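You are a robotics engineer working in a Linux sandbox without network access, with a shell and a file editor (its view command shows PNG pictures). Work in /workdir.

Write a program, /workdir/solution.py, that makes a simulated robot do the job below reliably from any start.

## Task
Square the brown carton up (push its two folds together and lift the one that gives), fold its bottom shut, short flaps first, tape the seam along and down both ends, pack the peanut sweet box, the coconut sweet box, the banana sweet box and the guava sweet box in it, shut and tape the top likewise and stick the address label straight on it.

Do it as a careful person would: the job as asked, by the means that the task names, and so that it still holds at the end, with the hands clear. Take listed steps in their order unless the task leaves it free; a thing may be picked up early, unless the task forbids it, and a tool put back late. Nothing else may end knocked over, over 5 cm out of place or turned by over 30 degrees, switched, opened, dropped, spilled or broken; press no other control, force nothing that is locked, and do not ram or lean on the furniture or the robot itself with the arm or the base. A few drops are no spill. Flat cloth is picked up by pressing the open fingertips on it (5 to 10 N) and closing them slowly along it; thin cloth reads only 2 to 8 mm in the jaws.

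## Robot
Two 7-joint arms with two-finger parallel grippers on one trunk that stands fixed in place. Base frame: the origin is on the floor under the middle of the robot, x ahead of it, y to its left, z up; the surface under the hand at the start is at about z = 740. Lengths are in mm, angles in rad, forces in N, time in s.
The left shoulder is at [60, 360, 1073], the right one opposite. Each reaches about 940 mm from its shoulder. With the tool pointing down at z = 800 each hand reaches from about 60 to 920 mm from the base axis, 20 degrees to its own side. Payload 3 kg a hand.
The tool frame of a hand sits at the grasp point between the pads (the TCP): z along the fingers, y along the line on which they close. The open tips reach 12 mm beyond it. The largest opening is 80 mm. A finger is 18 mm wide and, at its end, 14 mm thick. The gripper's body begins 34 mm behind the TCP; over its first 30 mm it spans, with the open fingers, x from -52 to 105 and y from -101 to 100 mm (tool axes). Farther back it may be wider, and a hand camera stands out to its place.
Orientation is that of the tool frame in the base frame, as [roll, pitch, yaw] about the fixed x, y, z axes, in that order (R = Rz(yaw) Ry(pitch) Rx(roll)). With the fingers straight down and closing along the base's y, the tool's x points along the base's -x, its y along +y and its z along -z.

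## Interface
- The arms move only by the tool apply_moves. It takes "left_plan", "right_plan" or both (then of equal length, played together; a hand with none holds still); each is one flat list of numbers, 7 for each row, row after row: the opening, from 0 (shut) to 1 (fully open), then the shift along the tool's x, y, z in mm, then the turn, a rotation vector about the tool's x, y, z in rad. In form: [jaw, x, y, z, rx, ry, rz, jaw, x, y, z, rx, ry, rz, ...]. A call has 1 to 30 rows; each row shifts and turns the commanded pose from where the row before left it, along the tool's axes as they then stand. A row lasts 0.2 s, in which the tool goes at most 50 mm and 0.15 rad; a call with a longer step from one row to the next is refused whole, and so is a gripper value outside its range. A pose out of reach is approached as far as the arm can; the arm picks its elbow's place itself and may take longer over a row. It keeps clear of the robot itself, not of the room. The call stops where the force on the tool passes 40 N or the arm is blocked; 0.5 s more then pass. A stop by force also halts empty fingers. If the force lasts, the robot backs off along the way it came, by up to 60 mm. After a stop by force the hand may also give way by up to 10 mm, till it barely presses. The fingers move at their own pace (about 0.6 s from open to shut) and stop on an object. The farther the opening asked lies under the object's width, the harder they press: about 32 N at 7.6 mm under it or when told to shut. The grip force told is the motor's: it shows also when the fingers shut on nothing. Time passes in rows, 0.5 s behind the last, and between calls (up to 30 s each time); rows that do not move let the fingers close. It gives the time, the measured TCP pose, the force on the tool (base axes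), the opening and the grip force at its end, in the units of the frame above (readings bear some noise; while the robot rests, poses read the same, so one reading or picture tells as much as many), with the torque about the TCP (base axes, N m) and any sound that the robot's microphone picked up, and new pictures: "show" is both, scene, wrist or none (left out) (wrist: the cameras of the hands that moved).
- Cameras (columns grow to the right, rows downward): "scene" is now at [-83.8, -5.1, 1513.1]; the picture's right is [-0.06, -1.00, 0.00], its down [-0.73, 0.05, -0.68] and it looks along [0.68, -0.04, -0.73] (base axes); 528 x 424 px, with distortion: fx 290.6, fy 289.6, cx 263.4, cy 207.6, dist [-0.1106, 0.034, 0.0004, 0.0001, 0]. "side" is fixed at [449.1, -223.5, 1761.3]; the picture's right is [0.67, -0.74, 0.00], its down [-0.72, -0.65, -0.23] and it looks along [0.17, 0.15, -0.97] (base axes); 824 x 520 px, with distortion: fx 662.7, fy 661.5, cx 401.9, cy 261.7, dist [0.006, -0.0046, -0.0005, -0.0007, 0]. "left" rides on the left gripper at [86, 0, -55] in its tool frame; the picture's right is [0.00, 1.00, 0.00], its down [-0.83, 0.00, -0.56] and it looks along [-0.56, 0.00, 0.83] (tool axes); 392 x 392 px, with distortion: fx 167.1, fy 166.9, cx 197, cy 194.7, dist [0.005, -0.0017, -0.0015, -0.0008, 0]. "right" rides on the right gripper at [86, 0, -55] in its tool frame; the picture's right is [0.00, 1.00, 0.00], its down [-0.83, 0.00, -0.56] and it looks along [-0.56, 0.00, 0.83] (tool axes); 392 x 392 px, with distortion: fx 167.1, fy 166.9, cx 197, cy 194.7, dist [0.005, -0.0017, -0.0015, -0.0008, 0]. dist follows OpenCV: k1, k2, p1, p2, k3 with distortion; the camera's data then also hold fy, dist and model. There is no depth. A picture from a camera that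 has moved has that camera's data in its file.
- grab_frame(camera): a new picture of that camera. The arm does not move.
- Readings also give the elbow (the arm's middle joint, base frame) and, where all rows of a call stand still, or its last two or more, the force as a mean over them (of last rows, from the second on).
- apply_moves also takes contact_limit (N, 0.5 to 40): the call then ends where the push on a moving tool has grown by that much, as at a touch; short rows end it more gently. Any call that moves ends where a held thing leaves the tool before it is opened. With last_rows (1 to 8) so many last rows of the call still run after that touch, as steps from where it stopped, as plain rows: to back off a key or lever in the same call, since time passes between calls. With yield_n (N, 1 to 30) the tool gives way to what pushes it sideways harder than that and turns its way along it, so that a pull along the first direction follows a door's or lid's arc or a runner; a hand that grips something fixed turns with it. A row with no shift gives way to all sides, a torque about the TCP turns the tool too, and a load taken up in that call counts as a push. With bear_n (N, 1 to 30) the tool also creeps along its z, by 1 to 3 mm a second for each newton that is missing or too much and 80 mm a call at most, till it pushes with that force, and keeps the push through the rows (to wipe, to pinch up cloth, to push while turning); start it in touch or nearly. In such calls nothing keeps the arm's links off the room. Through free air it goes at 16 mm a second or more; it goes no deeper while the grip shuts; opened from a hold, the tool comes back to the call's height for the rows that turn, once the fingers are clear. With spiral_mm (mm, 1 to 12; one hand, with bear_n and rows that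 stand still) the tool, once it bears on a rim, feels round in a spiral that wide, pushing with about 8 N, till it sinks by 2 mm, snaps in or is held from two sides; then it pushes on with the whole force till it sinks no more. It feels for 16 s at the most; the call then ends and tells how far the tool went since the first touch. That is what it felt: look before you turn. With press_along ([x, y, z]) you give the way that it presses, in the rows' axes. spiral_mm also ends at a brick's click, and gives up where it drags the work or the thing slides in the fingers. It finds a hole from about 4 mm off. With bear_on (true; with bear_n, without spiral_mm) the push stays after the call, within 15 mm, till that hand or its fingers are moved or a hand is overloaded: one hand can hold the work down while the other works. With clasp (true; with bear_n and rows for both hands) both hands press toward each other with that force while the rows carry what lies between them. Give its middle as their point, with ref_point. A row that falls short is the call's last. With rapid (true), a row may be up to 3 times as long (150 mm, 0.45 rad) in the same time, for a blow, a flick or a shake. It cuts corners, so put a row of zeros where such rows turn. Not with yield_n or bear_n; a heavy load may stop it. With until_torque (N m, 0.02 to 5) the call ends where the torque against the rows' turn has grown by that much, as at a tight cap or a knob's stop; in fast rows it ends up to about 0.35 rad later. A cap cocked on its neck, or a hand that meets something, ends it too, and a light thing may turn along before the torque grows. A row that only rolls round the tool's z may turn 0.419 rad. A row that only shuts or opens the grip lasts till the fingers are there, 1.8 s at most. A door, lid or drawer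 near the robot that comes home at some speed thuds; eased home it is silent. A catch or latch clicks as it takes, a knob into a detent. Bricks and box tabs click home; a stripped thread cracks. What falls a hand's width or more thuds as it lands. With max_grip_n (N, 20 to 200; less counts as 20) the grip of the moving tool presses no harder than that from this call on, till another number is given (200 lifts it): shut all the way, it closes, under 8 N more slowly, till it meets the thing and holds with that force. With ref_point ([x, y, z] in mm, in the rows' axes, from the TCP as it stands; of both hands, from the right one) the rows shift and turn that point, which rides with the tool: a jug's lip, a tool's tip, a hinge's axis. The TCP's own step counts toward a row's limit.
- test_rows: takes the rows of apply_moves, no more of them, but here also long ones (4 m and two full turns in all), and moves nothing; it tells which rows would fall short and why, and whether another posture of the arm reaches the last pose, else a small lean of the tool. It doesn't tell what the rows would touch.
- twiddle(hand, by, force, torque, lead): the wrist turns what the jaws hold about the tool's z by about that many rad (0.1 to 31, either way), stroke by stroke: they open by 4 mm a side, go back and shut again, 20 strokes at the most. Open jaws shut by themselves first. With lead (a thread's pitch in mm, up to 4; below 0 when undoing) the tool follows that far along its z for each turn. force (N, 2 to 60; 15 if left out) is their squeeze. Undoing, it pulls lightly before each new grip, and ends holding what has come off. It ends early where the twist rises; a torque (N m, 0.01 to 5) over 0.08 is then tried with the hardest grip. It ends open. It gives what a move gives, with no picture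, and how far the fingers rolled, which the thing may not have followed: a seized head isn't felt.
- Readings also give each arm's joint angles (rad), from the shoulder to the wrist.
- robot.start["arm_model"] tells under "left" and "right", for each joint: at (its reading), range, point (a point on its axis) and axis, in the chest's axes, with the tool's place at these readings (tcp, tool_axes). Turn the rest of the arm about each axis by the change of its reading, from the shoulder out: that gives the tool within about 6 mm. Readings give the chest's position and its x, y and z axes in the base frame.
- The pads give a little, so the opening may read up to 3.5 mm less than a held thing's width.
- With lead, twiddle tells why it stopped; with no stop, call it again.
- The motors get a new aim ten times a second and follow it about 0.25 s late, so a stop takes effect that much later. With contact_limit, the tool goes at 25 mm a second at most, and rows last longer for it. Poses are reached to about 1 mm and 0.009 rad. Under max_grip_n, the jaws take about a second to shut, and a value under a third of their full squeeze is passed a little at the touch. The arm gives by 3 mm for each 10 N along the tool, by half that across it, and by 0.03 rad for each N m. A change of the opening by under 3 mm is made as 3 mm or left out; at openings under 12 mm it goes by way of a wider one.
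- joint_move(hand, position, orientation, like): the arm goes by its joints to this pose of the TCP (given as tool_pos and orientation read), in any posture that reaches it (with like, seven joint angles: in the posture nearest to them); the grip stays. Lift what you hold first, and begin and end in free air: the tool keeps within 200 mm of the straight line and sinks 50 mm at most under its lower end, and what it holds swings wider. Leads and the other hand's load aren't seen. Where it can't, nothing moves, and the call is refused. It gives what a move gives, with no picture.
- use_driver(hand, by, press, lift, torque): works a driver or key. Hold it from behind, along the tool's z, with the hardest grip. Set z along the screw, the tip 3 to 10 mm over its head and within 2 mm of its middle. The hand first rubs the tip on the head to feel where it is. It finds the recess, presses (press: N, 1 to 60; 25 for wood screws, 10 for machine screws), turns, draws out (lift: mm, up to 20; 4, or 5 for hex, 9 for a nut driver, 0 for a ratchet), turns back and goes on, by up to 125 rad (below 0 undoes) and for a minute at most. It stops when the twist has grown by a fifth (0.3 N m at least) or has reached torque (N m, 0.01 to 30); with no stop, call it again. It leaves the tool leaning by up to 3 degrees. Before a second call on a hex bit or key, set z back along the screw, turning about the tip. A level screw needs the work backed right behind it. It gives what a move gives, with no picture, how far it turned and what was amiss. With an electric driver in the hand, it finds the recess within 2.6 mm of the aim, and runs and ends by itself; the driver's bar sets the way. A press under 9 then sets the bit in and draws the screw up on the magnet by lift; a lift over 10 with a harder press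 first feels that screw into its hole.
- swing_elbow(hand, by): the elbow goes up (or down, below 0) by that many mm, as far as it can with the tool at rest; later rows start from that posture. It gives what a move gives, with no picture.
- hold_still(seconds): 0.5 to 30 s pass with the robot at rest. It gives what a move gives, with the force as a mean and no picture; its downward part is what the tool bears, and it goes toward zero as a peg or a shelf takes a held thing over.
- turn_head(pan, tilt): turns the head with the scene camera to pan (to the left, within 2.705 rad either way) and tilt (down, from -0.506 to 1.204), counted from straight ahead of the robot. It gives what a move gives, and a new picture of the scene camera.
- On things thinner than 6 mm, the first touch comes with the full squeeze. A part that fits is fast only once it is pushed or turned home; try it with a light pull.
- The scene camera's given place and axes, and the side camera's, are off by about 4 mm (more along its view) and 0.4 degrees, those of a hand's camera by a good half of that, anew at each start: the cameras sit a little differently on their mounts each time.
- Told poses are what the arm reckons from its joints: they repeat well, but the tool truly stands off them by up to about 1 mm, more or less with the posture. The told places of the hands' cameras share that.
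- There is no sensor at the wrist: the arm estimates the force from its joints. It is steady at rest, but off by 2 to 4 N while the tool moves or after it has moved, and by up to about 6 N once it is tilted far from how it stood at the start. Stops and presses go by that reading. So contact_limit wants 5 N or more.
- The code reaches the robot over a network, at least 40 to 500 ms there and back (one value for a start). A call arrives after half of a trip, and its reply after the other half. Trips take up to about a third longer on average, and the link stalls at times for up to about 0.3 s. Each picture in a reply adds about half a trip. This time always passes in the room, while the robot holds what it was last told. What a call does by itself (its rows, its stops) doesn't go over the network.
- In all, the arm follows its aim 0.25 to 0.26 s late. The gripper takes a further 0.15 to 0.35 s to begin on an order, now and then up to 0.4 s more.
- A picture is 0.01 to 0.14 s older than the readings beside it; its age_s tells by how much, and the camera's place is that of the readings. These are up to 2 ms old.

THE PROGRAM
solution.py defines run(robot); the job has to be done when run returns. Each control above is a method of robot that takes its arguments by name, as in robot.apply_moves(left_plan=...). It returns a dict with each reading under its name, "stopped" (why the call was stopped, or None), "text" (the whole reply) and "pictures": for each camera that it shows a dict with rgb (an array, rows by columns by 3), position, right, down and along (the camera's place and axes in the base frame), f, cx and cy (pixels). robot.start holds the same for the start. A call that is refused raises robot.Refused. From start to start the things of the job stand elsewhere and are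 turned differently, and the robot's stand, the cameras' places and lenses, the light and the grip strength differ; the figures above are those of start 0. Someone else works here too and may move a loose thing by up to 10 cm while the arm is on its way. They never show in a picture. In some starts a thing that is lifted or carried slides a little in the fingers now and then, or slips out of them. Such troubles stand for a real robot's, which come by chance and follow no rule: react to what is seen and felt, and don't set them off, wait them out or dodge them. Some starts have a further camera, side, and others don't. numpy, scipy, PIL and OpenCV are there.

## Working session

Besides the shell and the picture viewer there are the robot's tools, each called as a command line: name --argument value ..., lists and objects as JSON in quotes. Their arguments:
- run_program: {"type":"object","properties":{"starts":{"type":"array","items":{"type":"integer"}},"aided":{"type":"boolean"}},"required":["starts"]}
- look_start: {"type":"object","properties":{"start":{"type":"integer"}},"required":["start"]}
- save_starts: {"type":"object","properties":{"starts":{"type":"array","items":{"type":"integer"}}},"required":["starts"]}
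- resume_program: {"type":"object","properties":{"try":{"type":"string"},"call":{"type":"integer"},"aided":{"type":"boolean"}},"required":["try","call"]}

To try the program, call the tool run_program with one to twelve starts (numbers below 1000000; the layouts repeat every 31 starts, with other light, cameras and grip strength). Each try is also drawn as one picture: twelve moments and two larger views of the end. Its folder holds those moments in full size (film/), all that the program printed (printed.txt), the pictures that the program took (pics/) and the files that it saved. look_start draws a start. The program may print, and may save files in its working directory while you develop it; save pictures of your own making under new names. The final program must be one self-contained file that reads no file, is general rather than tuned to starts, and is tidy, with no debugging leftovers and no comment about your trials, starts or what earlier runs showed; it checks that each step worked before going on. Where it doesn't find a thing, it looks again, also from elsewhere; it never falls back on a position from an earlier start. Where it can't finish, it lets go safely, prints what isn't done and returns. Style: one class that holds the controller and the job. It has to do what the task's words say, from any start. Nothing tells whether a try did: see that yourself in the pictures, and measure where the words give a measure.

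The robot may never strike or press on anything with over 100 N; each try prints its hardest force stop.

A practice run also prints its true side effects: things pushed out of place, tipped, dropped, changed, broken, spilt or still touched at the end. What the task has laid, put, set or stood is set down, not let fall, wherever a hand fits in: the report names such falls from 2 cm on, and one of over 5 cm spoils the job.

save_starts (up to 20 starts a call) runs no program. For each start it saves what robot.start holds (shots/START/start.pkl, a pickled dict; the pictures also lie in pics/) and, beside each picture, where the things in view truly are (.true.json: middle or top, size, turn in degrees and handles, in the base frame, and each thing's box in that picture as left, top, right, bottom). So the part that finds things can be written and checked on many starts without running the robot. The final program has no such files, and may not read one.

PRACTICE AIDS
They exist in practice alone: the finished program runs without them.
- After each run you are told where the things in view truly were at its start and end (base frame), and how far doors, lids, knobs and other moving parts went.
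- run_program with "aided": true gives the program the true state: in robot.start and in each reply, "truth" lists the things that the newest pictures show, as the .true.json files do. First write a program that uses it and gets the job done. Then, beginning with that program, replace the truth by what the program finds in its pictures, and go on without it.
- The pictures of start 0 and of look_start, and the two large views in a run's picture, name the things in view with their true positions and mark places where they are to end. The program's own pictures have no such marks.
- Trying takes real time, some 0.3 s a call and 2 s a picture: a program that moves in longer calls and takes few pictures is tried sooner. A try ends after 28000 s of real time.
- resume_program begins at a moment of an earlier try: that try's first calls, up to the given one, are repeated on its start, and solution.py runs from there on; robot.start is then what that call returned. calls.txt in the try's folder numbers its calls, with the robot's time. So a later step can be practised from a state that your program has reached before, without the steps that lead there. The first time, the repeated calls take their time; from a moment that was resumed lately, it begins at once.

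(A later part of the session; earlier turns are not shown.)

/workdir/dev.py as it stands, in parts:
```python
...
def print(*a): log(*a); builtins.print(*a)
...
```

View /workdir/runs/129_start409/film.png

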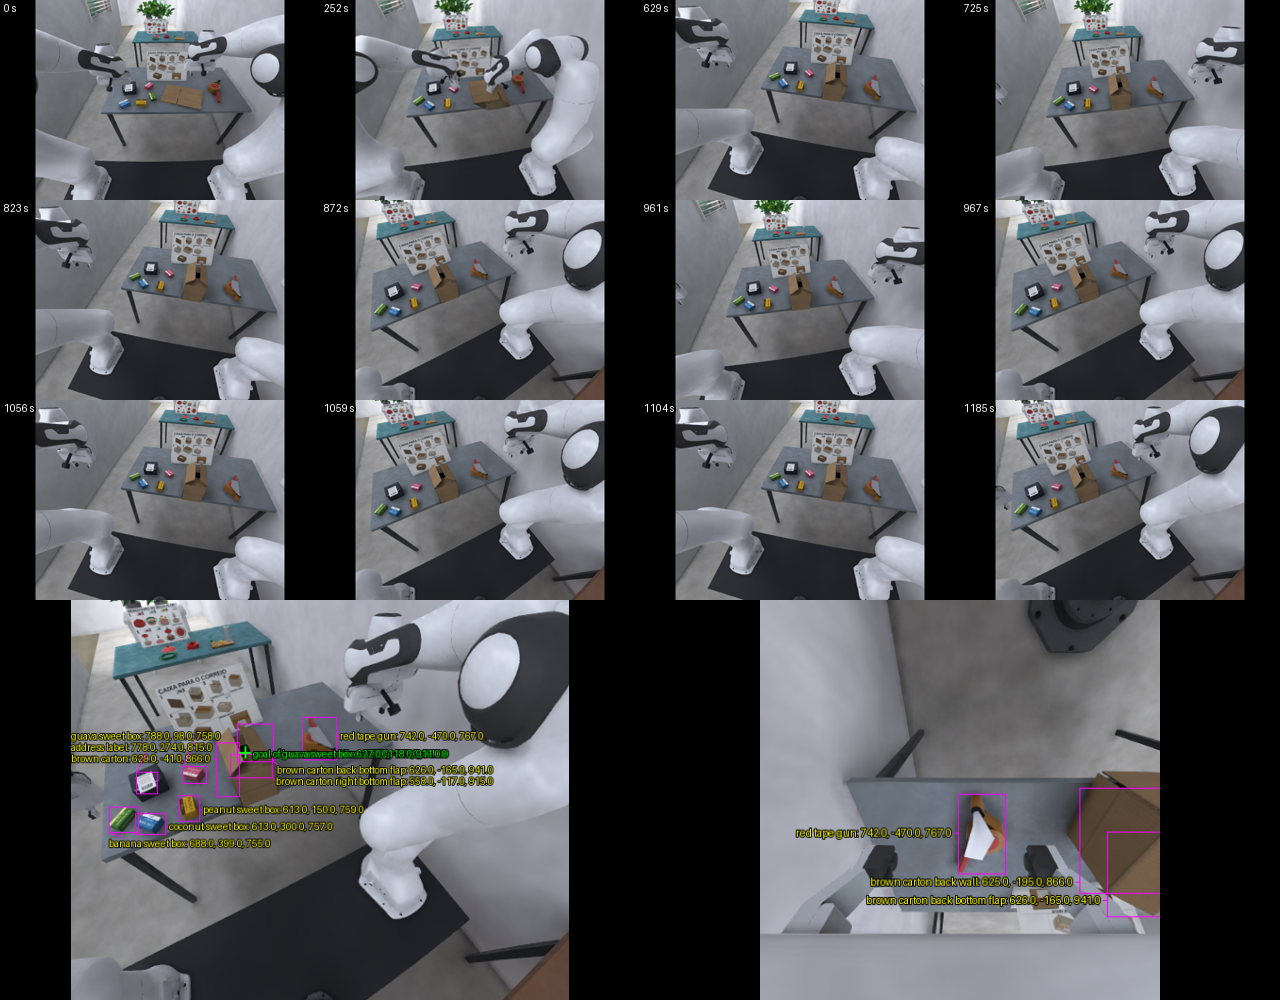

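```bash
cd /workdir && tail -60 runs/129_start409/calls.txt | cut -c1-220; ls runs/129_start409/pics | tail -30
```

```text
852 1117.6 s test_rows
853 1120.6 s apply_moves
854 1120.7 s grab_frame
855 1120.9 s test_rows
856 1121.0 s test_rows
857 1123.8 s apply_moves
858 1125.5 s test_rows
859 1128.5 s apply_moves
860 1128.7 s grab_frame
861 1128.9 s test_rows
862 1129.0 s test_rows
863 1132.2 s apply_moves
864 1133.8 s test_rows
865 1136.9 s apply_moves
866 1137.0 s grab_frame
867 1137.2 s test_rows
868 1137.4 s test_rows
869 1140.4 s apply_moves
870 1142.0 s test_rows
871 1144.6 s apply_moves
872 1144.7 s grab_frame
873 1144.9 s test_rows
874 1145.0 s test_rows
875 1147.2 s apply_moves
876 1148.9 s test_rows
877 1151.8 s apply_moves
878 1151.9 s grab_frame
879 1152.1 s test_rows
880 1152.3 s test_rows
881 1155.1 s apply_moves
882 1156.8 s test_rows
883 1159.5 s apply_moves
884 1159.6 s grab_frame
885 1159.9 s test_rows
886 1160.0 s test_rows
887 1162.6 s apply_moves
888 1164.3 s test_rows
889 1167.6 s apply_moves
890 1167.8 s grab_frame
891 1168.0 s test_rows
892 1168.1 s test_rows
893 1172.1 s apply_moves
894 1173.8 s test_rows
895 1175.0 s apply_moves
896 1175.1 s test_rows
897 1176.3 s apply_moves
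898 1176.4 s test_rows
899 1177.2 s apply_moves
900 1177.4 s test_rows
901 1179.3 s apply_moves
902 1179.4 s test_rows
903 1180.7 s apply_moves
904 1180.8 s test_rows
905 1181.6 s apply_moves
906 1181.7 s test_rows
907 1181.8 s test_rows
908 1183.0 s apply_moves
909 1183.3 s test_rows
910 1183.4 s test_rows
911 1184.7 s apply_moves
884_right.json
884_right.png
887_scene.json
887_scene.png
888_scene.json
888_scene.png
889_scene.json
889_scene.png
890_scene.json
890_scene.png
891_scene.json
891_scene.png
892_scene.json
892_scene.png
895_left.json
895_left.png
901_left.json
901_left.png
907_left.json
907_left.png
913_left.json
913_left.png
919_right.json
919_right.png
925_right.json
925_right.png
931_right.json
931_right.png
938_right.json
938_right.png
```

```bash
cd /workdir && python3 - <<'E'
from PIL import Image
import glob,os
def last(run,k):
    fs=sorted(glob.glob(f'runs/{run}/pics/*_right.png'),key=lambda f:int(os.path.basename(f).split('_')[0]))
    return fs[-k:]
fs=last('129_start409',4)+last('129_start427',4)
print(fs)
W=Image.new('RGB',(392*4,392*2))
for i,f in enumerate(fs): W.paste(Image.open(f).convert('RGB'),(392*(i%4),392*(i//4)))
W.save('/tmp/m.png')
E
```

```text
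['runs/129_start409/pics/919_right.png', 'runs/129_start409/pics/925_right.png', 'runs/129_start409/pics/931_right.png', 'runs/129_start409/pics/938_right.png', 'runs/129_start427/pics/1259_right.png', 'runs/129_start427/pics/1265_right.png', 'runs/129_start427/pics/1305_right.png', 'runs/129_start427/pics/1328_right.png']
```

View /tmp/m.png

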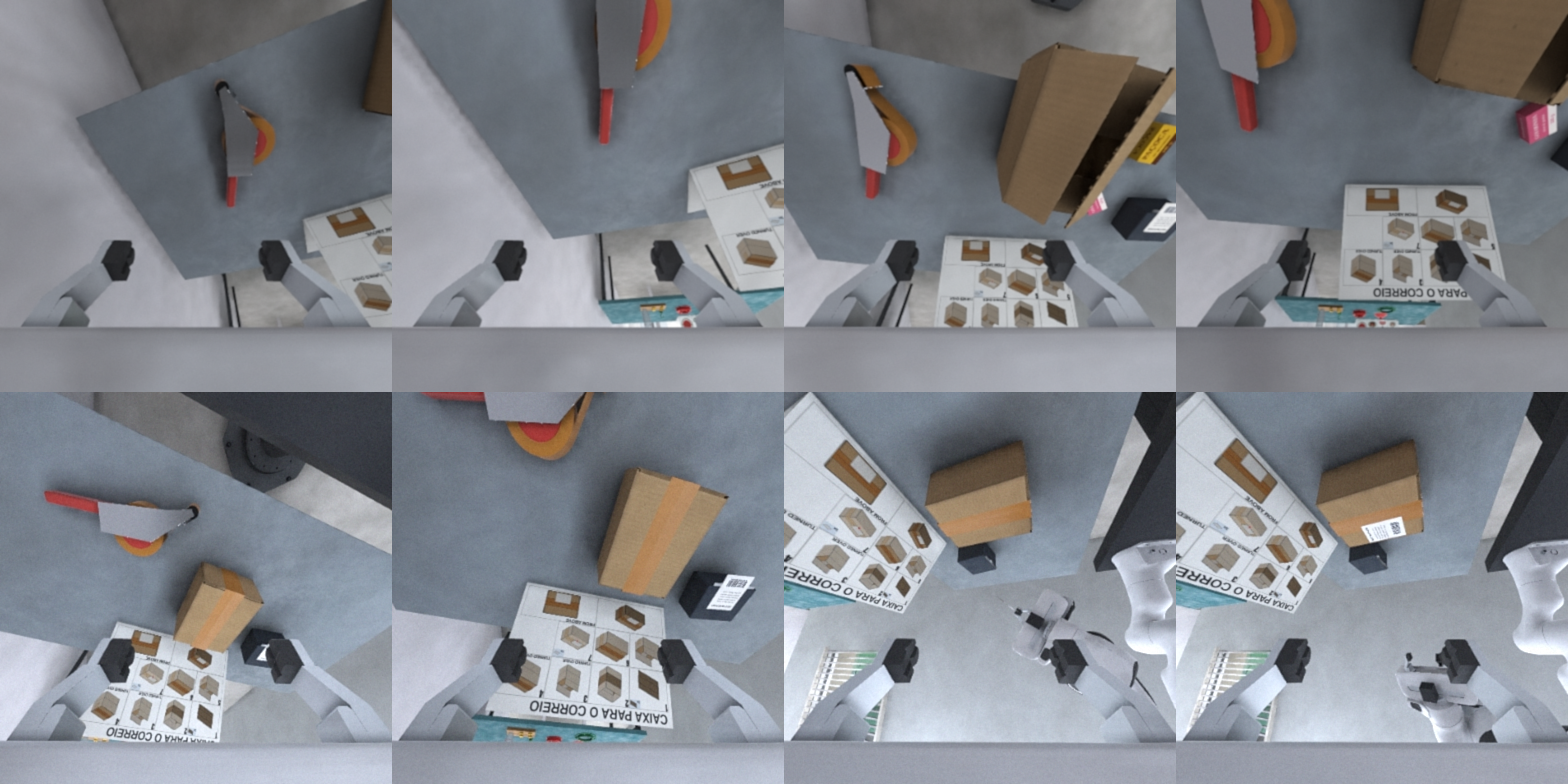

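View /workdir/runs/129_start427/film.png

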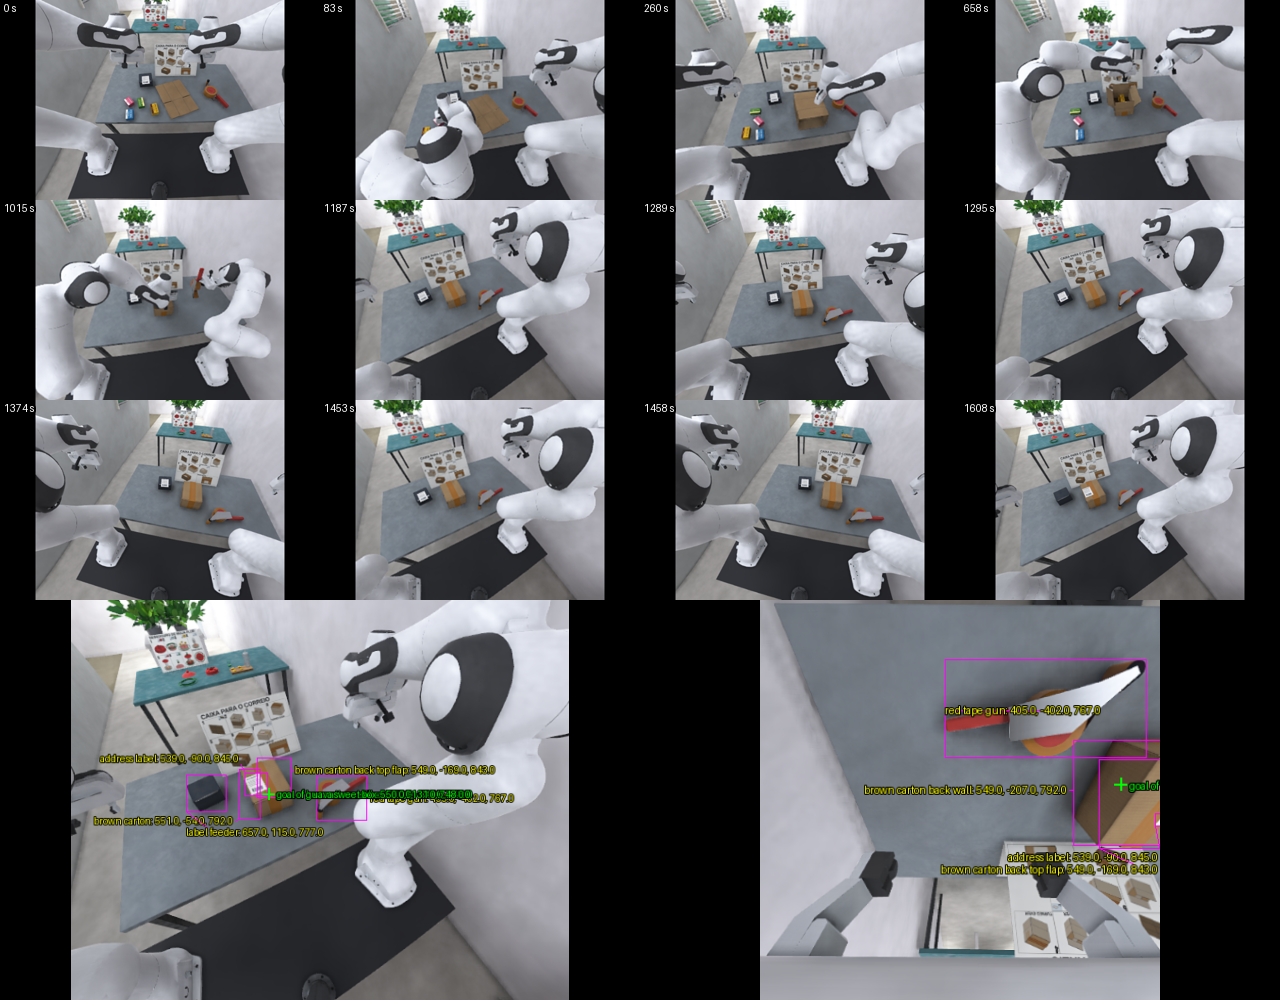

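```bash
cd /workdir; mkdir -p v/src129 && cp src/*.py v/src129/ && wc -l src/*.py && grep -n "def " src/e_flaps.py src/d_look.py | cut -c1-140
```

```text
  230 src/a_head.py
  154 src/a_see.py
  197 src/c_motion.py
  265 src/d_look.py
  263 src/d_square.py
  336 src/e_flaps.py
   46 src/f_late.py
  127 src/g_pack.py
   90 src/h_label.py
   40 src/y_run.py
    4 src/z_tail.py
 1752 total
src/e_flaps.py:4:    def spread_flaps(self):
src/e_flaps.py:8:        def push(hand, angle):
src/e_flaps.py:20:    def fold_short_flaps(self):
src/e_flaps.py:24:        def push(hand, angle, back=0, apart=0):
src/e_flaps.py:31:        def folding(apart):
src/e_flaps.py:46:    def fold_long_flaps(self):
src/e_flaps.py:50:        def push(hand, angle, back=0):
src/e_flaps.py:56:        def fold(hand, back):
src/e_flaps.py:72:    def hold_seam(self):
src/e_flaps.py:85:    def grip_gun(self, in_gun):
src/e_flaps.py:95:    def release_gun(self, gun):
src/e_flaps.py:100:    def gun_room(self, frames, ends):
src/e_flaps.py:106:    def slide_gun(self, goal):
src/e_flaps.py:111:        def hand_room(frames, grip):
src/e_flaps.py:114:        def room(frames, grip):
src/e_flaps.py:117:        def grasp_room(frame, grip):
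src/e_flaps.py:128:        def better(frame):
src/e_flaps.py:135:    def edge_grasps(gun):
src/e_flaps.py:143:    def topple_gun(self):
src/e_flaps.py:154:        def tipped(frame, angle, by):
src/e_flaps.py:157:        def free(*frames):
src/e_flaps.py:160:        def usable(grasps):
src/e_flaps.py:186:    def bring_gun(self, goal, play):
src/e_flaps.py:202:    def fetch_gun(self):
src/e_flaps.py:212:    def return_gun(self, play):
src/e_flaps.py:216:    def gun_way(self):
src/e_flaps.py:229:    def take_gun(self):
src/e_flaps.py:240:    def gun_has_slid(self):
src/e_flaps.py:244:        def held(out, droop, twist):
src/e_flaps.py:247:        def shape(*change):
src/e_flaps.py:258:    def put_gun_down(self):
src/e_flaps.py:273:    def run_tape(self):
src/e_flaps.py:281:        def at(along, up, tilt):
src/e_flaps.py:285:        def roll(*stages, step=5):
src/e_flaps.py:302:        def possible(tilt):
src/e_flaps.py:319:    def tape(self):
src/d_look.py:4:    def view(self, camera):
src/d_look.py:22:    def calibrate(self, hand, view):
src/d_look.py:32:    def mount(self, hand):
src/d_look.py:35:    def hide_arms(self, view):
src/d_look.py:47:    def blank(self, views, names):
src/d_look.py:55:    def table_colour(self, camera, view, logs):
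src/d_look.py:70:    def find_surroundings(self, view):
src/d_look.py:72:        def step(profile):
src/d_look.py:85:    def brightest(self, views, name, z, size, near):
src/d_look.py:89:        def share(view, shade):
src/d_look.py:102:    def looks(name):
src/d_look.py:110:    def recognise(self, name, views, near=None):
src/d_look.py:136:    def fit_on_edge(self, views, rest, starts):
src/d_look.py:142:    def note_place(self, name, frame):
src/d_look.py:146:    def forget(self, name):
src/d_look.py:152:    def slot_depth(views, flat):
src/d_look.py:158:    def look_at(self, hand, point, distance=340):
src/d_look.py:168:    def overviews(self):
src/d_look.py:180:    def search(self, names):
src/d_look.py:188:    def find(self, name):
src/d_look.py:203:    def confirm(self, name, *hands, play=10):
src/d_look.py:213:    def survey(self):
src/d_look.py:225:    def carton_views(self, hands):
src/d_look.py:236:    def fit_carton(self, hands, *guesses):
src/d_look.py:249:    def find_carton(self, *hands):
src/d_look.py:255:    def carton_parts(self):
src/d_look.py:258:    def check_carton(self, flaps):
```

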